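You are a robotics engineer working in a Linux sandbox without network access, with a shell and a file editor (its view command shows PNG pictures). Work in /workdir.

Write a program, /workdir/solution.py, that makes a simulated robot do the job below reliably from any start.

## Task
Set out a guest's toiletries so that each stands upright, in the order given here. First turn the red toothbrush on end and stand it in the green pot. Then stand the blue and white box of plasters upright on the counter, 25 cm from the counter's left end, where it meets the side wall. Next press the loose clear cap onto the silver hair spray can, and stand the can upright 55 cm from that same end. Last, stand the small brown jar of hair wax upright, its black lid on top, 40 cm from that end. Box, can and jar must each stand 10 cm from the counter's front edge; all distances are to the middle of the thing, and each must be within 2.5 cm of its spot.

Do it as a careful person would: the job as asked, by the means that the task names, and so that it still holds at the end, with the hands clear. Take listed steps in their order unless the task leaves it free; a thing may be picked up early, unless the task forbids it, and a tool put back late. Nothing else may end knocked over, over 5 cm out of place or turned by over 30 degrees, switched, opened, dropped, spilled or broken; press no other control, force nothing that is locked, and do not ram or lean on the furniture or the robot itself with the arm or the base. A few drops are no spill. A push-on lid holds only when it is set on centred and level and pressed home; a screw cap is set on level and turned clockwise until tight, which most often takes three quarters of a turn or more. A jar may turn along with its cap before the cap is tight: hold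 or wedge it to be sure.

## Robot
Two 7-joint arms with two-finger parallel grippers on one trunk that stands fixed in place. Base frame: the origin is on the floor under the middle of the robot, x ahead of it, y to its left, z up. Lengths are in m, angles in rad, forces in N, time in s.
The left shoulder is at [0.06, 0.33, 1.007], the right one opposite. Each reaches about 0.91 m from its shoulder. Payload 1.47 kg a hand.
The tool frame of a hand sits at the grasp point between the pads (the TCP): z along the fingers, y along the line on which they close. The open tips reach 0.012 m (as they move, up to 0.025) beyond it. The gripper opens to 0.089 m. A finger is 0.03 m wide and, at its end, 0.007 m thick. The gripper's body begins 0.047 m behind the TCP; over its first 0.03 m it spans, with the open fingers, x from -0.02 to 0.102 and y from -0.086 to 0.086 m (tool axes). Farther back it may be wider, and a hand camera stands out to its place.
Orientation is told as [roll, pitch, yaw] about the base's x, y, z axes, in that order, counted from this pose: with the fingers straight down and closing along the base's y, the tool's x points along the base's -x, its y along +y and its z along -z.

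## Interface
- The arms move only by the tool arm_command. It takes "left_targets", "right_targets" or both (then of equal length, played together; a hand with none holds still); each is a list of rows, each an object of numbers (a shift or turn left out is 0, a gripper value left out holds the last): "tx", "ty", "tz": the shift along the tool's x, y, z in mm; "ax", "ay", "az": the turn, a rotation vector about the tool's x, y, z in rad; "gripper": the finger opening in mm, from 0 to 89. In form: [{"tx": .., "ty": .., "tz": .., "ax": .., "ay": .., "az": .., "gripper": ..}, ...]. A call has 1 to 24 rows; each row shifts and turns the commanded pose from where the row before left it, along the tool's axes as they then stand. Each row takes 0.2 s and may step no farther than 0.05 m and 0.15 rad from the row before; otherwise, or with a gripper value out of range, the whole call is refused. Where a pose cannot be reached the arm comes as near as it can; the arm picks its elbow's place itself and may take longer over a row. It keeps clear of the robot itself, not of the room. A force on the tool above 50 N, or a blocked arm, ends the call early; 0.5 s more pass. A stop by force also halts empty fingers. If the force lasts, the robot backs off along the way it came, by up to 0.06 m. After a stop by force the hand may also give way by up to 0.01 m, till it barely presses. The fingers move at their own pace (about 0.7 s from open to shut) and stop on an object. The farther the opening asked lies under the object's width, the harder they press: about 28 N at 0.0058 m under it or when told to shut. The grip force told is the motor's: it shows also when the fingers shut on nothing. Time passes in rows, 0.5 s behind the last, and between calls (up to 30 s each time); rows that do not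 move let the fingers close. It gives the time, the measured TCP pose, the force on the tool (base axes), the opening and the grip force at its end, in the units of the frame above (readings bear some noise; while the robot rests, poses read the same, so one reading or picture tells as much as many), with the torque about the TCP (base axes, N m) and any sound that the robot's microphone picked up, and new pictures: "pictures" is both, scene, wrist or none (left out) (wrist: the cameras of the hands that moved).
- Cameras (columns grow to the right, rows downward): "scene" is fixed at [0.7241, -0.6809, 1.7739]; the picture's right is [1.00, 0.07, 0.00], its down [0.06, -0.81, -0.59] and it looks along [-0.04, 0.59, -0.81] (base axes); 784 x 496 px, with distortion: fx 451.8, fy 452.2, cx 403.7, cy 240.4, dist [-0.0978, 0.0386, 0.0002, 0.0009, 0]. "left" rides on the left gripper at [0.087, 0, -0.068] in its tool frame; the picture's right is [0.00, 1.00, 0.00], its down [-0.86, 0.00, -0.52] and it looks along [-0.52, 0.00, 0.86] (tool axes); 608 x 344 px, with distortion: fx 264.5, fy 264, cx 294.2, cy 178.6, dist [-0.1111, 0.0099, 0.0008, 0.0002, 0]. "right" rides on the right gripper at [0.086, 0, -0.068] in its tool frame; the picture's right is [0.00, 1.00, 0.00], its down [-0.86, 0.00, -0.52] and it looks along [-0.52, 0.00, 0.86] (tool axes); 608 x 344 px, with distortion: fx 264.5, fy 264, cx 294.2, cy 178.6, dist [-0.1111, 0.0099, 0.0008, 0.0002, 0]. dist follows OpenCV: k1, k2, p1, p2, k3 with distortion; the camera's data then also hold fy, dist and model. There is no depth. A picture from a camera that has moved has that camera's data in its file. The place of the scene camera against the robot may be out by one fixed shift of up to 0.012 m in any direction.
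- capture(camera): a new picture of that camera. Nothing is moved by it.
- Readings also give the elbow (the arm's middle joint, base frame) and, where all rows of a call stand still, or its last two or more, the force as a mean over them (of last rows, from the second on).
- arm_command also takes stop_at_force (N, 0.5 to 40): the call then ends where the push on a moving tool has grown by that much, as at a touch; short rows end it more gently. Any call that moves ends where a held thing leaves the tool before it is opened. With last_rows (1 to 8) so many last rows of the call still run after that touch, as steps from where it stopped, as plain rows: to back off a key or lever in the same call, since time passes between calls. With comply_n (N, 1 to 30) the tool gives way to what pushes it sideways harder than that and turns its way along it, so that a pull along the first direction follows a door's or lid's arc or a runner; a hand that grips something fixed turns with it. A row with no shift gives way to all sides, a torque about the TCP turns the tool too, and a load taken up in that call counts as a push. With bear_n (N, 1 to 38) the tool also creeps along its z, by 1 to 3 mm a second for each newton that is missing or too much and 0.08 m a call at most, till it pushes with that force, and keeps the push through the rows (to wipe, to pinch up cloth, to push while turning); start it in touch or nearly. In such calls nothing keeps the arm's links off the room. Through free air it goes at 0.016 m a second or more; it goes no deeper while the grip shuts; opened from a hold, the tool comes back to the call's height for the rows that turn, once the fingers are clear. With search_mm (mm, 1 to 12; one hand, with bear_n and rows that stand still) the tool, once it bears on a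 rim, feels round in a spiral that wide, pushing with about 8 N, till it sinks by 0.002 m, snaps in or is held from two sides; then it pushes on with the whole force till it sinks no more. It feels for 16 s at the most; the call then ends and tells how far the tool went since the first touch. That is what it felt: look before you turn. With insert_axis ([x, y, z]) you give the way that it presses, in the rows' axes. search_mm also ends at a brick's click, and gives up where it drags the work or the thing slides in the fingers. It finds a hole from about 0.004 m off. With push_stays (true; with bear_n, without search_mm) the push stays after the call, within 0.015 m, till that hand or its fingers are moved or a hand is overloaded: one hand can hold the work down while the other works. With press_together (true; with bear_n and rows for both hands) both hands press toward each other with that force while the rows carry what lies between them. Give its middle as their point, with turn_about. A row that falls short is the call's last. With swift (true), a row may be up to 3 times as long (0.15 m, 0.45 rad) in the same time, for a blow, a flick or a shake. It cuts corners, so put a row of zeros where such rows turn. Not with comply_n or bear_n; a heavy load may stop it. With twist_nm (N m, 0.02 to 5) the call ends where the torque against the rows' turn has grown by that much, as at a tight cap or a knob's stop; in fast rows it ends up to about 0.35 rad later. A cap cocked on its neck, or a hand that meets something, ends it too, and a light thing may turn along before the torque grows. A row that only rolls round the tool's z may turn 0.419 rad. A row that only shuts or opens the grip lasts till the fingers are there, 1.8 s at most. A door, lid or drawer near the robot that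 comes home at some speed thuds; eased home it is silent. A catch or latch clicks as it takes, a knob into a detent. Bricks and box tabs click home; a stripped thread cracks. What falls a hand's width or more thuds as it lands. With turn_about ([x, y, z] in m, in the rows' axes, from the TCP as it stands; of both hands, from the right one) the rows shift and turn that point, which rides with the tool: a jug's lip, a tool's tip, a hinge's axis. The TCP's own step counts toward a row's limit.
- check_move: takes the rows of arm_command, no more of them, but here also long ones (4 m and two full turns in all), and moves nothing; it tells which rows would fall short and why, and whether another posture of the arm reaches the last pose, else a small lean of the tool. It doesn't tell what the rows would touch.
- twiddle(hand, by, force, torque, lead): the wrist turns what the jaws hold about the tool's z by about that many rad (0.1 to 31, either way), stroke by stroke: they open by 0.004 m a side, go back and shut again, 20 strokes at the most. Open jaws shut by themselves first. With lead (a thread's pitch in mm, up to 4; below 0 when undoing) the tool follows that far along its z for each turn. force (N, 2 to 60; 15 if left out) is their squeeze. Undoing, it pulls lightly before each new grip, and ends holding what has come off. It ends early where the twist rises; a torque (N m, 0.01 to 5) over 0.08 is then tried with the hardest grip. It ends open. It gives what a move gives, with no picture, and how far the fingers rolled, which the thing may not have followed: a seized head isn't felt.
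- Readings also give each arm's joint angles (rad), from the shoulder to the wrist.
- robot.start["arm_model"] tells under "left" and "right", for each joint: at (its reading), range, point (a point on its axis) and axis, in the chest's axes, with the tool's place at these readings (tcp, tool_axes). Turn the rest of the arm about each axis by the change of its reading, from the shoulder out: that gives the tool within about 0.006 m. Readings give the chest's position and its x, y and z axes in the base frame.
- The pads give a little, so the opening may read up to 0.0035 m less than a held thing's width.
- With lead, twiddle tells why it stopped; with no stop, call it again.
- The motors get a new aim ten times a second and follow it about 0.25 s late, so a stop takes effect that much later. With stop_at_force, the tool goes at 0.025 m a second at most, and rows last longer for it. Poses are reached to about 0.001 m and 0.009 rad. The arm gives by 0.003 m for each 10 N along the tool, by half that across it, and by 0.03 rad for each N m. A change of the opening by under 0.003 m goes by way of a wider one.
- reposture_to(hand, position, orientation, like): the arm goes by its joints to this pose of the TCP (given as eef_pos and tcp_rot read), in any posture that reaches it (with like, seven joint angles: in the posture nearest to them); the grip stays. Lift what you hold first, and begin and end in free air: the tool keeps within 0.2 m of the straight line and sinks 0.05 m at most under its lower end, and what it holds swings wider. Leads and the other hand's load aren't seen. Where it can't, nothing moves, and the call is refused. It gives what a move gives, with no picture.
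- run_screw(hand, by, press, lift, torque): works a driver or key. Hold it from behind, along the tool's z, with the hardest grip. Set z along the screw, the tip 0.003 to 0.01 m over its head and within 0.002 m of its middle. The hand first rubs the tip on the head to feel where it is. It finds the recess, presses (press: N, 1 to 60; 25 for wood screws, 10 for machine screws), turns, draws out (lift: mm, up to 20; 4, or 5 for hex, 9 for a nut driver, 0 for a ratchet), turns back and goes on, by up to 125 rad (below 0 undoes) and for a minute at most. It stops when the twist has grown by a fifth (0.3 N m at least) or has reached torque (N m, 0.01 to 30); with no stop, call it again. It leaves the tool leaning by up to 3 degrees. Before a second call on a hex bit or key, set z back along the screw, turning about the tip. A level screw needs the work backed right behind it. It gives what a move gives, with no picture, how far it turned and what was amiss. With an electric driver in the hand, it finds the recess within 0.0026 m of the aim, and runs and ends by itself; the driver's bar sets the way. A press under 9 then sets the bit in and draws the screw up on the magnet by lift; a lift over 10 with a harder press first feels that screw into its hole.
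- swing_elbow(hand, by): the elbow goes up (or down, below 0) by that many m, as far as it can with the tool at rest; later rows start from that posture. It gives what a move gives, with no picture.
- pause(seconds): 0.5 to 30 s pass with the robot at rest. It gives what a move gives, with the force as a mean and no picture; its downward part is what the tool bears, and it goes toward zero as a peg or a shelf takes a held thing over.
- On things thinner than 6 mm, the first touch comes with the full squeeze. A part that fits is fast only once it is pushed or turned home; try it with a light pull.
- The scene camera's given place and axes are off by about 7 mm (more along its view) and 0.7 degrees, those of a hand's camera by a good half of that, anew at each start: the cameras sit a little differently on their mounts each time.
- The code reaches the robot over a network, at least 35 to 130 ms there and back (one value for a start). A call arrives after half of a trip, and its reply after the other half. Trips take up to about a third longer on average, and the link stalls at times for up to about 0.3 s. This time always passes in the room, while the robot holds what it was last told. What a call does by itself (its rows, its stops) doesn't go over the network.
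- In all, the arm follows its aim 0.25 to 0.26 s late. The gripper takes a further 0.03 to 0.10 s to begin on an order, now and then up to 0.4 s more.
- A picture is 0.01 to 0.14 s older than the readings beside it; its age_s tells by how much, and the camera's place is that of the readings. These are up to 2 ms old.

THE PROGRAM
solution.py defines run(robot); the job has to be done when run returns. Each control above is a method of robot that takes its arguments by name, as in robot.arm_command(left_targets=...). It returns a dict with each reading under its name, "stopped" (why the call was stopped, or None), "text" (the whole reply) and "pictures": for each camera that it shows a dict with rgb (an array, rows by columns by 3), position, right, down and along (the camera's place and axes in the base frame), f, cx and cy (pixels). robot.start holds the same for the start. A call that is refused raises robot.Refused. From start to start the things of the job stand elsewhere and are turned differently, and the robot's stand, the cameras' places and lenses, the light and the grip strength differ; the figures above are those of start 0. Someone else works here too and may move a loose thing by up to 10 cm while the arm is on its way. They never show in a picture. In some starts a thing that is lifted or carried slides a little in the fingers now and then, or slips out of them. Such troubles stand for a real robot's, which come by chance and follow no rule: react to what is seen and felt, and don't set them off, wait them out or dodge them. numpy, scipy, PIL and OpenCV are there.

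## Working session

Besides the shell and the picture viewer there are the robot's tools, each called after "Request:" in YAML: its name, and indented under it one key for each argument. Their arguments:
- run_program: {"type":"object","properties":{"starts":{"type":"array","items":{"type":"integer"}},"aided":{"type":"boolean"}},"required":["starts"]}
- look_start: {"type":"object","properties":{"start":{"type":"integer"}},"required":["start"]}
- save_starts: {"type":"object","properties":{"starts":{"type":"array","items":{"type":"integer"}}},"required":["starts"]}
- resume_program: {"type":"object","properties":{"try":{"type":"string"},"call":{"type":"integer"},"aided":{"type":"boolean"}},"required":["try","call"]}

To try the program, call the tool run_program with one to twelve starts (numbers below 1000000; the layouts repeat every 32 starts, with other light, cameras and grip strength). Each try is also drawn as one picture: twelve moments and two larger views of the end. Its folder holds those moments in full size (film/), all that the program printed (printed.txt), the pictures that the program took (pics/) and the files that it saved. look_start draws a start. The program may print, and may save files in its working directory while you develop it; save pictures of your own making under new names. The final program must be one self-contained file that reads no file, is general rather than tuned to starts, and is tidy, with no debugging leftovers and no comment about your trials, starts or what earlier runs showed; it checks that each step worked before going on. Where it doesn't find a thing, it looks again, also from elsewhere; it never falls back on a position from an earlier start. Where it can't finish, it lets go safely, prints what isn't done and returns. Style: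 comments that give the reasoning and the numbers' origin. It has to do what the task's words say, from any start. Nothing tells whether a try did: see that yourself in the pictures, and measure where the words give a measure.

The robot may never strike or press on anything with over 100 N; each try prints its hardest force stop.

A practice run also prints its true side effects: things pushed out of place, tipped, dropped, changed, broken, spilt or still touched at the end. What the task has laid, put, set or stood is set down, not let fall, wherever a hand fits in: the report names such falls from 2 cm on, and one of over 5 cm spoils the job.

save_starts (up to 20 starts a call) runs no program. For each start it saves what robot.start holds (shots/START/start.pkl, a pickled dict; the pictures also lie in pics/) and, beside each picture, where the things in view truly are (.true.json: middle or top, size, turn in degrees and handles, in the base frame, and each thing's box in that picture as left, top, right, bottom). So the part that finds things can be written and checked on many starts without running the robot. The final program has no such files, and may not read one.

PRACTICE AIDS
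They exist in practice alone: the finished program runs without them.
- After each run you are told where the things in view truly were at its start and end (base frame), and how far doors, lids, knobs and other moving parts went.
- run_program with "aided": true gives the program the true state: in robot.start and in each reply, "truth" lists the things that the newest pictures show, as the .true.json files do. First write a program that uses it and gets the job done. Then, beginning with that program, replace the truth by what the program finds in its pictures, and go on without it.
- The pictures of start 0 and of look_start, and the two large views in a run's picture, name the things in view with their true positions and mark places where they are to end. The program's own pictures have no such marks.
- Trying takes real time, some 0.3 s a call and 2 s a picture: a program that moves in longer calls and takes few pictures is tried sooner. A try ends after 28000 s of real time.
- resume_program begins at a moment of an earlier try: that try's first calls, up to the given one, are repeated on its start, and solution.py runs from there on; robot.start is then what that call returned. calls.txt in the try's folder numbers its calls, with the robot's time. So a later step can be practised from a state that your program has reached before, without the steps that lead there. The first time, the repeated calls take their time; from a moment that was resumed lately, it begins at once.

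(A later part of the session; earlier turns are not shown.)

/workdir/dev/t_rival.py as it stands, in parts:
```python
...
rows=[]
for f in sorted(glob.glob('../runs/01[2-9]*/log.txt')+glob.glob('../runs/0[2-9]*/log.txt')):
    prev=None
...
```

Request:
run_program:
  starts: [124,125,126,127,130,132,133,134,138,139,140,141]
  aided: true

```text
start 124: the program ran to its end; ended at 222 s after 126 calls; force stops 0; side effects: none; picture: runs/037_start124/film.png
truly, at the start (base frame, m): toothbrush middle [0.53, -0.158, 0.824], turned 3.0 degrees; toothbrush pot top [0.665, -0.321, 0.823], turned 174.0 degrees; box of plasters middle [0.525, 0.144, 0.868], turned -40.0 degrees; short counter top [0.815, 0.17, 0.816], turned -90.0 degrees; hair spray can middle [0.5, -0.088, 0.91], turned 143.0 degrees; hair wax tin middle [0.63, 0.08, 0.85], turned -90.0 degrees; spray button middle [0.5, -0.088, 1.013], slid to -0.0 (shut 0.0, open 0.003); wax tin lid middle [0.63, 0.08, 0.88], turned -90.0 degrees; hair spray cap middle [0.63, 0.18, 0.846], turned -90.0 degrees
truly, at the end (base frame, m): toothbrush middle [0.685, -0.335, 0.917], turned -31.0 degrees; toothbrush pot top [0.665, -0.321, 0.823], turned 174.0 degrees; box of plasters middle [0.527, 0.231, 0.868], turned -30.0 degrees; short counter top [0.815, 0.17, 0.816], turned -90.0 degrees; hair spray can middle [0.53, -0.072, 0.91], turned 143.0 degrees; hair wax tin middle [0.53, 0.079, 0.85], turned -45.0 degrees; spray button middle [0.53, -0.072, 1.013], slid to -0.0 (shut 0.0, open 0.003); hair spray cap middle [0.53, -0.072, 0.997], turned -143.0 degrees; wax tin lid middle [0.53, 0.079, 0.88], turned -45.0 degrees; nail brush middle [0.78, 0.08, 0.833], turned -5.0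 degrees; sponge middle [0.78, -0.03, 0.832]
truly, parts that move: spray button slides from 0 (shut) to 3 (open) mm: -0 at the start, -0 to -0 on the way, -0 at the end; top towel drawer slides from 0 (shut) to 400 (open) mm: 0 at the start, 0 to 0 on the way, 0 at the end; left cupboard door turns from 0 (shut) to 95 (open) degrees: 0 at the start, 0 to 0 on the way, 0 at the end; soap pump slides from 0 (shut) to 15 (open) mm: -0 at the start, -0 to -0 on the way, -0 at the end; drain stopper slides from 0 (shut) to 11 (open) mm: -0 at the start, -0 to -0 on the way, -0 at the end; second towel drawer slides from 0 (shut) to 400 (open) mm: 0 at the start, 0 to 0 on the way, 0 at the end
Done: the toothbrush stands in the pot, and box, capped can and jar stand on their spots.

start 125: the program ran to its end; ended at 221 s after 121 calls; force stops 0; side effects: none; picture: runs/037_start125/film.png
truly, at the start (base frame, m): toothbrush middle [0.497, -0.31, 0.824], turned 165.0 degrees; toothbrush pot top [0.597, -0.094, 0.822], turned 39.0 degrees; box of plasters middle [0.559, 0.492, 0.868], turned -40.0 degrees; short counter top [0.765, 0.22, 0.816], turned -90.0 degrees; hair spray can middle [0.565, 0.056, 0.91], turned 153.0 degrees; hair wax tin middle [0.58, 0.13, 0.85], turned -90.0 degrees; spray button middle [0.565, 0.056, 1.013], slid to -0.0 (shut 0.0, open 0.003); toothbrush pot middle [0.597, -0.094, 0.866], turned 39.0 degrees; wax tin lid middle [0.58, 0.13, 0.88], turned -90.0 degrees
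truly, at the end (base frame, m): toothbrush middle [0.591, -0.069, 0.916], turned 105.0 degrees; toothbrush pot top [0.597, -0.094, 0.822], turned 39.0 degrees; box of plasters middle [0.482, 0.288, 0.868], turned -90.0 degrees; short counter top [0.765, 0.22, 0.816], turned -90.0 degrees; hair spray can middle [0.479, -0.02, 0.91], turned 154.0 degrees; hair wax tin middle [0.482, 0.132, 0.85], turned -90.0 degrees; spray button middle [0.479, -0.02, 1.013], slid to -0.0 (shut 0.0, open 0.003); hair spray cap middle [0.479, -0.02, 0.997], turned -164.0 degrees; wax tin lid middle [0.482, 0.132, 0.88], turned -90.0 degrees; toothbrush pot middle [0.597, -0.094, 0.866], turned 39.0 degrees; nail brush middle [0.73, 0.13, 0.833], turned -5.0 degrees; sponge middle [0.73, 0.02, 0.832]
truly, parts that move: spray button slides from 0 (shut) to 3 (open) mm: -0 at the start, -0 to -0 on the way, -0 at the end; left cupboard door turns from 0 (shut) to 95 (open) degrees: 0 at the start, 0 to 0 on the way, 0 at the end; soap pump slides from 0 (shut) to 15 (open) mm: -0 at the start, -0 to -0 on the way, -0 at the end; top towel drawer slides from 0 (shut) to 400 (open) mm: 0 at the start, 0 to 0 on the way, 0 at the end; second towel drawer slides from 0 (shut) to 400 (open) mm: 0 at the start, 0 to 0 on the way, 0 at the end
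Done: the toothbrush stands in the pot, and box, capped can and jar stand on their spots.

start 126: the program ran to its end; ended at 224 s after 128 calls; force stops 0; side effects: none; picture: runs/037_start126/film.png
truly, at the start (base frame, m): toothbrush middle [0.444, -0.19, 0.824], turned -94.0 degrees; toothbrush pot top [0.447, -0.392, 0.822], turned -121.0 degrees; box of plasters middle [0.492, 0.326, 0.868], turned -40.0 degrees; short counter top [0.715, 0.22, 0.816], turned -90.0 degrees; hair spray can middle [0.503, -0.062, 0.91], turned 87.0 degrees; hair wax tin middle [0.53, 0.13, 0.85], turned -90.0 degrees; spray button middle [0.503, -0.062, 1.013], slid to -0.0 (shut 0.0, open 0.003); wax tin lid middle [0.53, 0.13, 0.88], turned -90.0 degrees; hair spray cap middle [0.53, 0.23, 0.846], turned -90.0 degrees; toothbrush pot middle [0.447, -0.392, 0.866], turned -121.0 degrees
truly, at the end (base frame, m): toothbrush middle [0.432, -0.414, 0.916], turned -134.0 degrees; toothbrush pot top [0.447, -0.392, 0.822], turned -121.0 degrees; box of plasters middle [0.431, 0.283, 0.868], turned -91.0 degrees; short counter top [0.715, 0.22, 0.816], turned -90.0 degrees; hair spray can middle [0.432, -0.017, 0.91], turned 87.0 degrees; hair wax tin middle [0.432, 0.132, 0.85], turned -90.0 degrees; spray button middle [0.432, -0.017, 1.013], slid to -0.0 (shut 0.0, open 0.003); hair spray cap middle [0.432, -0.017, 0.997], turned -180.0 degrees; wax tin lid middle [0.432, 0.132, 0.88], turned -90.0 degrees; toothbrush pot middle [0.447, -0.392, 0.866], turned -121.0 degrees; nail brush middle [0.68, 0.13, 0.833], turned -5.0 degrees; sponge middle [0.68, 0.02, 0.832]
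truly, parts that move: spray button slides from 0 (shut) to 3 (open) mm: -0 at the start, -0 to -0 on the way, -0 at the end; left cupboard door turns from 0 (shut) to 95 (open) degrees: 0 at the start, 0 to 0 on the way, 0 at the end; top towel drawer slides from 0 (shut) to 400 (open) mm: 0 at the start, 0 to 0 on the way, 0 at the end; second towel drawer slides from 0 (shut) to 400 (open) mm: 0 at the start, 0 to 0 on the way, 0 at the end; soap pump slides from 0 (shut) to 15 (open) mm: -0 at the start, -0 to -0 on the way, -0 at the end
Done: the toothbrush stands in the pot, and box, capped can and jar stand on their spots.

start 127: the program ran to its end; ended at 224 s after 125 calls; force stops 0; side effects: none; picture: runs/037_start127/film.png
truly, at the start (base frame, m): toothbrush middle [0.401, -0.127, 0.824], turned 95.0 degrees; toothbrush pot top [0.541, -0.156, 0.822], turned -124.0 degrees; box of plasters middle [0.582, 0.486, 0.868], turned -40.0 degrees; short counter top [0.765, 0.27, 0.816], turned -90.0 degrees; hair spray can middle [0.535, 0.011, 0.91], turned -137.0 degrees; hair wax tin middle [0.58, 0.18, 0.85], turned -90.0 degrees; spray button middle [0.535, 0.011, 1.013], slid to -0.0 (shut 0.0, open 0.003); wax tin lid middle [0.58, 0.18, 0.88], turned -90.0 degrees; toothbrush pot middle [0.541, -0.156, 0.866], turned -124.0 degrees; hair spray cap middle [0.58, 0.28, 0.846], turned -90.0 degrees
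truly, at the end (base frame, m): toothbrush middle [0.554, -0.134, 0.916], turned 60.0 degrees; toothbrush pot top [0.541, -0.156, 0.822], turned -124.0 degrees; box of plasters middle [0.481, 0.334, 0.868], turned -90.0 degrees; short counter top [0.765, 0.27, 0.816], turned -90.0 degrees; hair spray can middle [0.481, 0.033, 0.91], turned -137.0 degrees; hair wax tin middle [0.483, 0.183, 0.85], turned -90.0 degrees; spray button middle [0.481, 0.033, 1.013], slid to -0.0 (shut 0.0, open 0.003); hair spray cap middle [0.481, 0.033, 0.997], turned -180.0 degrees; wax tin lid middle [0.483, 0.183, 0.88], turned -90.0 degrees; nail brush middle [0.73, 0.18, 0.833], turned -5.0 degrees; sponge middle [0.73, 0.07, 0.832]
truly, parts that move: spray button slides from 0 (shut) to 3 (open) mm: -0 at the start, -0 to -0 on the way, -0 at the end; left cupboard door turns from 0 (shut) to 95 (open) degrees: 0 at the start, 0 to 0 on the way, 0 at the end; soap pump slides from 0 (shut) to 15 (open) mm: -0 at the start, -0 to -0 on the way, -0 at the end; top towel drawer slides from 0 (shut) to 400 (open) mm: 0 at the start, 0 to 0 on the way, 0 at the end; second towel drawer slides from 0 (shut) to 400 (open) mm: 0 at the start, 0 to 0 on the way, 0 at the end
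Done: the toothbrush stands in the pot, and box, capped can and jar stand on their spots.

start 130: the program ran to its end; ended at 247 s after 131 calls; force stops 0; side effects: none; picture: runs/037_start130/film.png
truly, at the start (base frame, m): toothbrush middle [0.51, -0.4, 0.824], turned -159.0 degrees; toothbrush pot top [0.508, -0.21, 0.822], turned 59.0 degrees; box of plasters middle [0.524, 0.403, 0.868], turned -40.0 degrees; short counter top [0.765, 0.22, 0.816], turned -90.0 degrees; hair spray can middle [0.396, 0.011, 0.91], turned 91.0 degrees; hair wax tin middle [0.58, 0.13, 0.85], turned -90.0 degrees; spray button middle [0.396, 0.011, 1.013], slid to -0.0 (shut 0.0, open 0.003); toothbrush pot middle [0.508, -0.21, 0.866], turned 59.0 degrees; wax tin lid middle [0.58, 0.13, 0.88], turned -90.0 degrees; hair spray cap middle [0.58, 0.23, 0.846], turned -90.0 degrees
truly, at the end (base frame, m): toothbrush middle [0.513, -0.185, 0.916], turned 72.0 degrees; toothbrush pot top [0.508, -0.21, 0.822], turned 59.0 degrees; box of plasters middle [0.478, 0.291, 0.868], turned -90.0 degrees; short counter top [0.765, 0.22, 0.816], turned -90.0 degrees; hair spray can middle [0.478, -0.016, 0.91], turned 91.0 degrees; hair wax tin middle [0.479, 0.133, 0.85], turned -90.0 degrees; spray button middle [0.478, -0.016, 1.013], slid to -0.0 (shut 0.0, open 0.003); hair spray cap middle [0.478, -0.016, 0.997], turned -180.0 degrees; wax tin lid middle [0.479, 0.133, 0.88], turned -90.0 degrees; nail brush middle [0.73, 0.13, 0.833], turned -5.0 degrees; sponge middle [0.73, 0.02, 0.832]; toothbrush pot middle [0.508, -0.21, 0.866], turned 59.0 degrees
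truly, parts that move: spray button slides from 0 (shut) to 3 (open) mm: -0 at the start, -0 to -0 on the way, -0 at the end; left cupboard door turns from 0 (shut) to 95 (open) degrees: 0 at the start, 0 to 0 on the way, 0 at the end; top towel drawer slides from 0 (shut) to 400 (open) mm: 0 at the start, 0 to 0 on the way, 0 at the end; second towel drawer slides from 0 (shut) to 400 (open) mm: 0 at the start, 0 to 0 on the way, 0 at the end
Done: the toothbrush stands in the pot, and box, capped can and jar stand on their spots.

start 132: the program ran to its end; ended at 225 s after 127 calls; force stops 0; side effects: none; picture: runs/037_start132/film.png
truly, at the start (base frame, m): toothbrush middle [0.574, -0.319, 0.824], turned 39.0 degrees; toothbrush pot top [0.535, -0.159, 0.822], turned 32.0 degrees; box of plasters middle [0.411, 0.365, 0.868], turned -40.0 degrees; short counter top [0.765, 0.27, 0.816], turned -90.0 degrees; hair spray can middle [0.493, 0.071, 0.91], turned -133.0 degrees; hair wax tin middle [0.58, 0.18, 0.85], turned -90.0 degrees; spray button middle [0.493, 0.071, 1.013], slid to -0.0 (shut 0.0, open 0.003); wax tin lid middle [0.58, 0.18, 0.88], turned -90.0 degrees; hair spray cap middle [0.58, 0.28, 0.846], turned -90.0 degrees; toothbrush pot middle [0.535, -0.159, 0.866], turned 32.0 degrees
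truly, at the end (base frame, m): toothbrush middle [0.54, -0.134, 0.916], turned 76.0 degrees; toothbrush pot top [0.535, -0.159, 0.822], turned 32.0 degrees; box of plasters middle [0.481, 0.333, 0.868], turned -90.0 degrees; short counter top [0.765, 0.27, 0.816], turned -90.0 degrees; hair spray can middle [0.48, 0.032, 0.91], turned -133.0 degrees; hair wax tin middle [0.48, 0.182, 0.85], turned -90.0 degrees; spray button middle [0.48, 0.032, 1.013], slid to -0.0 (shut 0.0, open 0.003); hair spray cap middle [0.48, 0.032, 0.997], turned 15.0 degrees; wax tin lid middle [0.48, 0.182, 0.88], turned -90.0 degrees; nail brush middle [0.73, 0.18, 0.833], turned -5.0 degrees; sponge middle [0.73, 0.07, 0.832]
truly, parts that move: spray button slides from 0 (shut) to 3 (open) mm: -0 at the start, -0 to -0 on the way, -0 at the end; soap pump slides from 0 (shut) to 15 (open) mm: -0 at the start, -0 to -0 on the way, -0 at the end; drain stopper slides from 0 (shut) to 11 (open) mm: -0 at the start, -0 to -0 on the way, -0 at the end; top towel drawer slides from 0 (shut) to 400 (open) mm: 0 at the start, 0 to 0 on the way, 0 at the end; second towel drawer slides from 0 (shut) to 400 (open) mm: 0 at the start, 0 to 0 on the way, 0 at the end
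Done: the toothbrush stands in the pot, and box, capped can and jar stand on their spots.

start 133: the program ran to its end; ended at 236 s after 129 calls; force stops 0; side effects: none; picture: runs/037_start133/film.png
truly, at the start (base frame, m): toothbrush middle [0.473, -0.275, 0.824], turned 163.0 degrees; toothbrush pot top [0.44, -0.084, 0.822], turned -156.0 degrees; box of plasters middle [0.528, 0.422, 0.868], turned -40.0 degrees; short counter top [0.765, 0.27, 0.816], turned -90.0 degrees; hair spray can middle [0.426, 0.073, 0.91], turned -43.0 degrees; hair wax tin middle [0.58, 0.18, 0.85], turned -90.0 degrees; spray button middle [0.426, 0.073, 1.013], slid to -0.0 (shut 0.0, open 0.003); toothbrush pot middle [0.44, -0.084, 0.866], turned -156.0 degrees; wax tin lid middle [0.58, 0.18, 0.88], turned -90.0 degrees
truly, at the end (base frame, m): toothbrush middle [0.433, -0.06, 0.915], turned 104.0 degrees; toothbrush pot top [0.44, -0.084, 0.822], turned -156.0 degrees; box of plasters middle [0.481, 0.332, 0.868], turned -90.0 degrees; short counter top [0.765, 0.27, 0.816], turned -90.0 degrees; hair spray can middle [0.481, 0.033, 0.91], turned -43.0 degrees; hair wax tin middle [0.483, 0.182, 0.85], turned -90.0 degrees; spray button middle [0.481, 0.033, 1.013], slid to -0.0 (shut 0.0, open 0.003); hair spray cap middle [0.481, 0.033, 0.997], turned -150.0 degrees; wax tin lid middle [0.483, 0.182, 0.88], turned -90.0 degrees; toothbrush pot middle [0.44, -0.084, 0.866], turned -156.0 degrees; nail brush middle [0.73, 0.18, 0.833], turned -5.0 degrees; sponge middle [0.73, 0.07, 0.832]
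truly, parts that move: spray button slides from 0 (shut) to 3 (open) mm: -0 at the start, -0 to -0 on the way, -0 at the end; left cupboard door turns from 0 (shut) to 95 (open) degrees: 0 at the start, 0 to 0 on the way, 0 at the end; top towel drawer slides from 0 (shut) to 400 (open) mm: 0 at the start, 0 to 0 on the way, 0 at the end; second towel drawer slides from 0 (shut) to 400 (open) mm: 0 at the start, 0 to 0 on the way, 0 at the end
Done: the toothbrush stands in the pot, and box, capped can and jar stand on their spots.

start 134: the program ran to its end; ended at 241 s after 129 calls; force stops 0; side effects: none; picture: runs/037_start134/film.png
truly, at the start (base frame, m): toothbrush middle [0.386, -0.061, 0.824], turned 63.0 degrees; toothbrush pot top [0.525, -0.042, 0.822], turned 68.0 degrees; box of plasters middle [0.475, 0.381, 0.868], turned -40.0 degrees; short counter top [0.715, 0.27, 0.816], turned -90.0 degrees; hair spray can middle [0.537, 0.052, 0.91], turned 179.0 degrees; hair wax tin middle [0.53, 0.18, 0.85], turned -90.0 degrees; spray button middle [0.537, 0.052, 1.013], slid to -0.0 (shut 0.0, open 0.003); toothbrush pot middle [0.525, -0.042, 0.866], turned 68.0 degrees; wax tin lid middle [0.53, 0.18, 0.88], turned -90.0 degrees; hair spray cap middle [0.53, 0.28, 0.846], turned -90.0 degrees
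truly, at the end (base frame, m): toothbrush middle [0.531, -0.017, 0.916], turned 77.0 degrees; toothbrush pot top [0.525, -0.042, 0.822], turned 68.0 degrees; box of plasters middle [0.43, 0.335, 0.868], turned -90.0 degrees; short counter top [0.715, 0.27, 0.816], turned -90.0 degrees; hair spray can middle [0.431, 0.032, 0.91], turned -166.0 degrees; hair wax tin middle [0.43, 0.181, 0.85], turned -90.0 degrees; spray button middle [0.431, 0.032, 1.013], slid to -0.0 (shut 0.0, open 0.003); hair spray cap middle [0.431, 0.032, 0.997], turned -89.0 degrees; wax tin lid middle [0.43, 0.181, 0.88], turned -90.0 degrees; toothbrush pot middle [0.525, -0.042, 0.866], turned 68.0 degrees; nail brush middle [0.68, 0.18, 0.833], turned -5.0 degrees; sponge middle [0.68, 0.07, 0.832]
truly, parts that move: spray button slides from 0 (shut) to 3 (open) mm: -0 at the start, -0 to -0 on the way, -0 at the end; top towel drawer slides from 0 (shut) to 400 (open) mm: 0 at the start, 0 to 0 on the way, 0 at the end; left cupboard door turns from 0 (shut) to 95 (open) degrees: 0 at the start, 0 to 0 on the way, 0 at the end; soap pump slides from 0 (shut) to 15 (open) mm: -0 at the start, -0 to -0 on the way, -0 at the end; second towel drawer slides from 0 (shut) to 400 (open) mm: 0 at the start, 0 to 0 on the way, 0 at the end
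Done: the toothbrush stands in the pot, and box, capped can and jar stand on their spots.
['missing box']

start 138: the program ran to its end; ended at 238 s after 126 calls; force stops 0; side effects: none; picture: runs/037_start138/film.png
truly, at the start (base frame, m): toothbrush middle [0.421, -0.072, 0.824], turned 91.0 degrees; toothbrush pot top [0.556, -0.305, 0.822], turned -171.0 degrees; box of plasters middle [0.454, 0.41, 0.868], turned -40.0 degrees; short counter top [0.765, 0.27, 0.816], turned -90.0 degrees; hair spray can middle [0.621, -0.022, 0.91], turned 98.0 degrees; hair wax tin middle [0.58, 0.18, 0.85], turned -90.0 degrees; spray button middle [0.621, -0.022, 1.013], slid to -0.0 (shut 0.0, open 0.003); toothbrush pot middle [0.556, -0.305, 0.866], turned -171.0 degrees; wax tin lid middle [0.58, 0.18, 0.88], turned -90.0 degrees
truly, at the end (base frame, m): toothbrush middle [0.556, -0.279, 0.915], turned 92.0 degrees; toothbrush pot top [0.556, -0.305, 0.822], turned -171.0 degrees; box of plasters middle [0.481, 0.334, 0.868], turned -90.0 degrees; short counter top [0.765, 0.27, 0.816], turned -90.0 degrees; hair spray can middle [0.481, 0.031, 0.91], turned 143.0 degrees; hair wax tin middle [0.48, 0.181, 0.85], turned -90.0 degrees; spray button middle [0.481, 0.031, 1.013], slid to -0.0 (shut 0.0, open 0.003); hair spray cap middle [0.481, 0.031, 0.997], turned 165.0 degrees; wax tin lid middle [0.48, 0.181, 0.88], turned -90.0 degrees; nail brush middle [0.73, 0.18, 0.833], turned -5.0 degrees; toothbrush pot middle [0.556, -0.305, 0.866], turned -171.0 degrees; sponge middle [0.73, 0.07, 0.832]
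truly, parts that move: spray button slides from 0 (shut) to 3 (open) mm: -0 at the start, -0 to -0 on the way, -0 at the end; top towel drawer slides from 0 (shut) to 400 (open) mm: 0 at the start, 0 to 0 on the way, 0 at the end; left cupboard door turns from 0 (shut) to 95 (open) degrees: 0 at the start, 0 to 0 on the way, 0 at the end; second towel drawer slides from 0 (shut) to 400 (open) mm: 0 at the start, 0 to 0 on the way, 0 at the end; soap pump slides from 0 (shut) to 15 (open) mm: -0 at the start, -0 to -0 on the way, -0 at the end
Done: the toothbrush stands in the pot, and box, capped can and jar stand on their spots.

start 139: the program ran to its end; ended at 239 s after 127 calls; force stops 0; side effects: none; picture: runs/037_start139/film.png
truly, at the start (base frame, m): toothbrush middle [0.583, -0.316, 0.824], turned 121.0 degrees; toothbrush pot top [0.54, -0.142, 0.822], turned 129.0 degrees; box of plasters middle [0.481, 0.218, 0.868], turned -40.0 degrees; short counter top [0.765, 0.27, 0.816], turned -90.0 degrees; hair spray can middle [0.49, 0.115, 0.91], turned 143.0 degrees; hair wax tin middle [0.58, 0.18, 0.85], turned -90.0 degrees; spray button middle [0.49, 0.115, 1.013], slid to -0.0 (shut 0.0, open 0.003); toothbrush pot middle [0.54, -0.142, 0.866], turned 129.0 degrees; wax tin lid middle [0.58, 0.18, 0.88], turned -90.0 degrees; hair spray cap middle [0.58, 0.28, 0.846], turned -90.0 degrees
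truly, at the end (base frame, m): toothbrush middle [0.547, -0.117, 0.915], turned 78.0 degrees; toothbrush pot top [0.54, -0.142, 0.822], turned 129.0 degrees; box of plasters middle [0.481, 0.331, 0.868], turned -90.0 degrees; short counter top [0.765, 0.27, 0.816], turned -90.0 degrees; hair spray can middle [0.48, 0.028, 0.91], turned 39.0 degrees; hair wax tin middle [0.481, 0.179, 0.85], turned -75.0 degrees; spray button middle [0.48, 0.028, 1.013], slid to -0.0 (shut 0.0, open 0.003); hair spray cap middle [0.48, 0.028, 0.997], turned -28.0 degrees; wax tin lid middle [0.481, 0.179, 0.88], turned -75.0 degrees; nail brush middle [0.73, 0.18, 0.833], turned -5.0 degrees; sponge middle [0.73, 0.07, 0.832]; toothbrush pot middle [0.54, -0.142, 0.866], turned 129.0 degrees
truly, parts that move: spray button slides from 0 (shut) to 3 (open) mm: -0 at the start, -0 to -0 on the way, -0 at the end; drain stopper slides from 0 (shut) to 11 (open) mm: -0 at the start, -0 to -0 on the way, -0 at the end; left cupboard door turns from 0 (shut) to 95 (open) degrees: 0 at the start, 0 to 0 on the way, 0 at the end; soap pump slides from 0 (shut) to 15 (open) mm: -0 at the start, -0 to -0 on the way, -0 at the end; top towel drawer slides from 0 (shut) to 400 (open) mm: 0 at the start, 0 to 0 on the way, 0 at the end; second towel drawer slides from 0 (shut) to 400 (open) mm: 0 at the start, 0 to 0 on the way, 0 at the end
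Done: the toothbrush stands in the pot, and box, capped can and jar stand on their spots.

start 140: the program ran to its end; ended at 229 s after 127 calls; force stops 0; side effects: none; picture: runs/037_start140/film.png
truly, at the start (base frame, m): toothbrush middle [0.498, -0.113, 0.824], turned 94.0 degrees; toothbrush pot top [0.636, -0.237, 0.822], turned -62.0 degrees; box of plasters middle [0.651, 0.391, 0.868], turned -40.0 degrees; short counter top [0.815, 0.27, 0.816], turned -90.0 degrees; hair spray can middle [0.54, 0.025, 0.91], turned 93.0 degrees; hair wax tin middle [0.63, 0.18, 0.85], turned -90.0 degrees; spray button middle [0.54, 0.025, 1.013], slid to -0.0 (shut 0.0, open 0.003)
truly, at the end (base frame, m): toothbrush middle [0.659, -0.226, 0.916], turned 34.0 degrees; toothbrush pot top [0.636, -0.237, 0.822], turned -62.0 degrees; box of plasters middle [0.531, 0.338, 0.868], turned -90.0 degrees; short counter top [0.815, 0.27, 0.816], turned -90.0 degrees; hair spray can middle [0.533, 0.032, 0.91], turned 93.0 degrees; hair wax tin middle [0.533, 0.186, 0.85], turned -90.0 degrees; spray button middle [0.533, 0.032, 1.013], slid to -0.0 (shut 0.0, open 0.003); hair spray cap middle [0.533, 0.032, 0.997], turned 30.0 degrees; wax tin lid middle [0.533, 0.186, 0.88], turned -90.0 degrees; nail brush middle [0.78, 0.18, 0.833], turned -5.0 degrees; sponge middle [0.78, 0.07, 0.832]
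truly, parts that move: spray button slides from 0 (shut) to 3 (open) mm: -0 at the start, -0 to -0 on the way, -0 at the end; left cupboard door turns from 0 (shut) to 95 (open) degrees: 0 at the start, 0 to 0 on the way, 0 at the end; top towel drawer slides from 0 (shut) to 400 (open) mm: 0 at the start, 0 to 0 on the way, 0 at the end; soap pump slides from 0 (shut) to 15 (open) mm: -0 at the start, -0 to -0 on the way, -0 at the end; drain stopper slides from 0 (shut) to 11 (open) mm: -0 at the start, -0 to -0 on the way, -0 at the end; second towel drawer slides from 0 (shut) to 400 (open) mm: 0 at the start, 0 to 0 on the way, 0 at the end
Done: the toothbrush stands in the pot, and box, capped can and jar stand on their spots.

start 141: the program ran to its end; ended at 232 s after 127 calls; force stops 0; side effects: none; picture: runs/037_start141/film.png
truly, at the start (base frame, m): toothbrush middle [0.438, -0.424, 0.824], turned 96.0 degrees; toothbrush pot top [0.607, -0.209, 0.822], turned -28.0 degrees; box of plasters middle [0.565, 0.319, 0.868], turned -40.0 degrees; short counter top [0.765, 0.22, 0.816], turned -90.0 degrees; hair spray can middle [0.446, 0.07, 0.91], turned -54.0 degrees; hair wax tin middle [0.58, 0.13, 0.85], turned -90.0 degrees; spray button middle [0.446, 0.07, 1.013], slid to -0.0 (shut 0.0, open 0.003); wax tin lid middle [0.58, 0.13, 0.88], turned -90.0 degrees; hair spray cap middle [0.58, 0.23, 0.846], turned -90.0 degrees; toothbrush pot middle [0.607, -0.209, 0.866], turned -28.0 degrees
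truly, at the end (base frame, m): toothbrush middle [0.614, -0.184, 0.916], turned 80.0 degrees; toothbrush pot top [0.607, -0.209, 0.822], turned -28.0 degrees; box of plasters middle [0.482, 0.286, 0.868], turned -90.0 degrees; short counter top [0.765, 0.22, 0.816], turned -90.0 degrees; hair spray can middle [0.483, -0.017, 0.91], turned -23.0 degrees; hair wax tin middle [0.482, 0.134, 0.85], turned -75.0 degrees; spray button middle [0.483, -0.017, 1.013], slid to -0.0 (shut 0.0, open 0.003); hair spray cap middle [0.483, -0.017, 0.997], turned -150.0 degrees; wax tin lid middle [0.482, 0.134, 0.88], turned -75.0 degrees; nail brush middle [0.73, 0.13, 0.833], turned -5.0 degrees; sponge middle [0.73, 0.02, 0.832]
truly, parts that move: spray button slides from 0 (shut) to 3 (open) mm: -0 at the start, -0 to -0 on the way, -0 at the end; left cupboard door turns from 0 (shut) to 95 (open) degrees: 0 at the start, 0 to 0 on the way, 0 at the end; soap pump slides from 0 (shut) to 15 (open) mm: -0 at the start, -0 to -0 on the way, -0 at the end; top towel drawer slides from 0 (shut) to 400 (open) mm: 0 at the start, 0 to 0 on the way, 0 at the end; second towel drawer slides from 0 (shut) to 400 (open) mm: 0 at the start, 0 to 0 on the way, 0 at the end
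Done: the toothbrush stands in the pot, and box, capped can and jar stand on their spots.
```

```bash
cd /workdir/dev; grep -H '!!' ../runs/037*/log.txt | sed 's/..\/runs\/037_//; s/\/log.txt//' | cut -c1-200; wc -l /tmp/mb.txt /tmp/mbr.txt; grep -h FAIL /tmp/mb.txt /tmp/mbr.txt | sed 's/tuck//g; s/  */ /g'; cat /tmp/mb.txt /tmp/mbr.txt | awk '{print $7}' | sort -n | head -3;  cat /tmp/mb.txt /tmp/mbr.txt | awk '{print $9}' | sort -n | head -3; grep -c NOTRAVEL /tmp/mb.txt /tmp/mbr.txt
```

```text
start134:[119  209.6] !! find missing {'box'}
  33 /tmp/mb.txt
  33 total
0.020
0.029
0.032
0.032
0.037
0.038
/tmp/mb.txt:0wc: /tmp/mbr.txt: No such file or directory
grep: /tmp/mbr.txt: No such file or directory
cat: /tmp/mbr.txt: No such file or directory
cat: /tmp/mbr.txt: No such file or directory
grep: /tmp/mbr.txt: No such file or directory
```

```bash
cd /workdir/dev; ls; grep -c . /tmp/mb.txt /tmp/mbr.txt; grep FAIL /tmp/mb.txt /tmp/mbr.txt; ps aux | grep dry_move | head; wc -l parts/*
```

```text
build.sh
chan.py
data.py
dry.py
dry_move.py
ed.py
geo.py
hook_arm.py
hook_drop.py
kin_test.py
lg.sh
lib0.py
lib1.py
lib2.py
lv.py
m1.png
m2.png
m3.png
mkset.py
mont.py
mounts.npy
old_job_aided.py
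ovl.py
ovl2.py
ovl3.py
ovl4.py
parts
parts_014
parts_016
parts_019
parts_021
parts_033
parts_036
rp.py
set.pkl
spy.py
summ.py
surveys.pkl
sv.py
t1.py
t123.py
t123b.py
t16.py
t8.py
t8b.py
t_arm.py
t_askew.py
t_b.py
t_bias.py
t_c2.py
t_cal.py
t_col.py
t_counter.py
t_counter0.py
t_find.py
t_hand.py
t_joint.py
t_lie.py
t_lie2.py
t_lie3.py
t_prof.py
t_rival.py
t_show.py
t_way.py
tc.py
tc2.py
tc3.py
vis.py
/tmp/mb.txt:34
agent    10645  0.0  0.1   5260  4216 ?        S    01:55   0:00 sh -c python3 dry_move.py box $(seq 200 263) > /tmp/mb.txt 2>&1; python3 dry_move.py brush $(seq 300 347) > /tmp/mbr.txt 2>&1
agent    11203  0.0  0.0   4320  2648 ?        S    02:14   0:00 grep dry_move
   201 parts/10_geometry.py
   230 parts/20_arm.py
   325 parts/30_plan.py
   154 parts/40_view.py
   286 parts/41_shapes.py
   252 parts/50_world.py
   463 parts/60_job.py
  1911 totalgrep: /tmp/mbr.txt: No such file or directory
grep: /tmp/mbr.txt: No such file or directory
```

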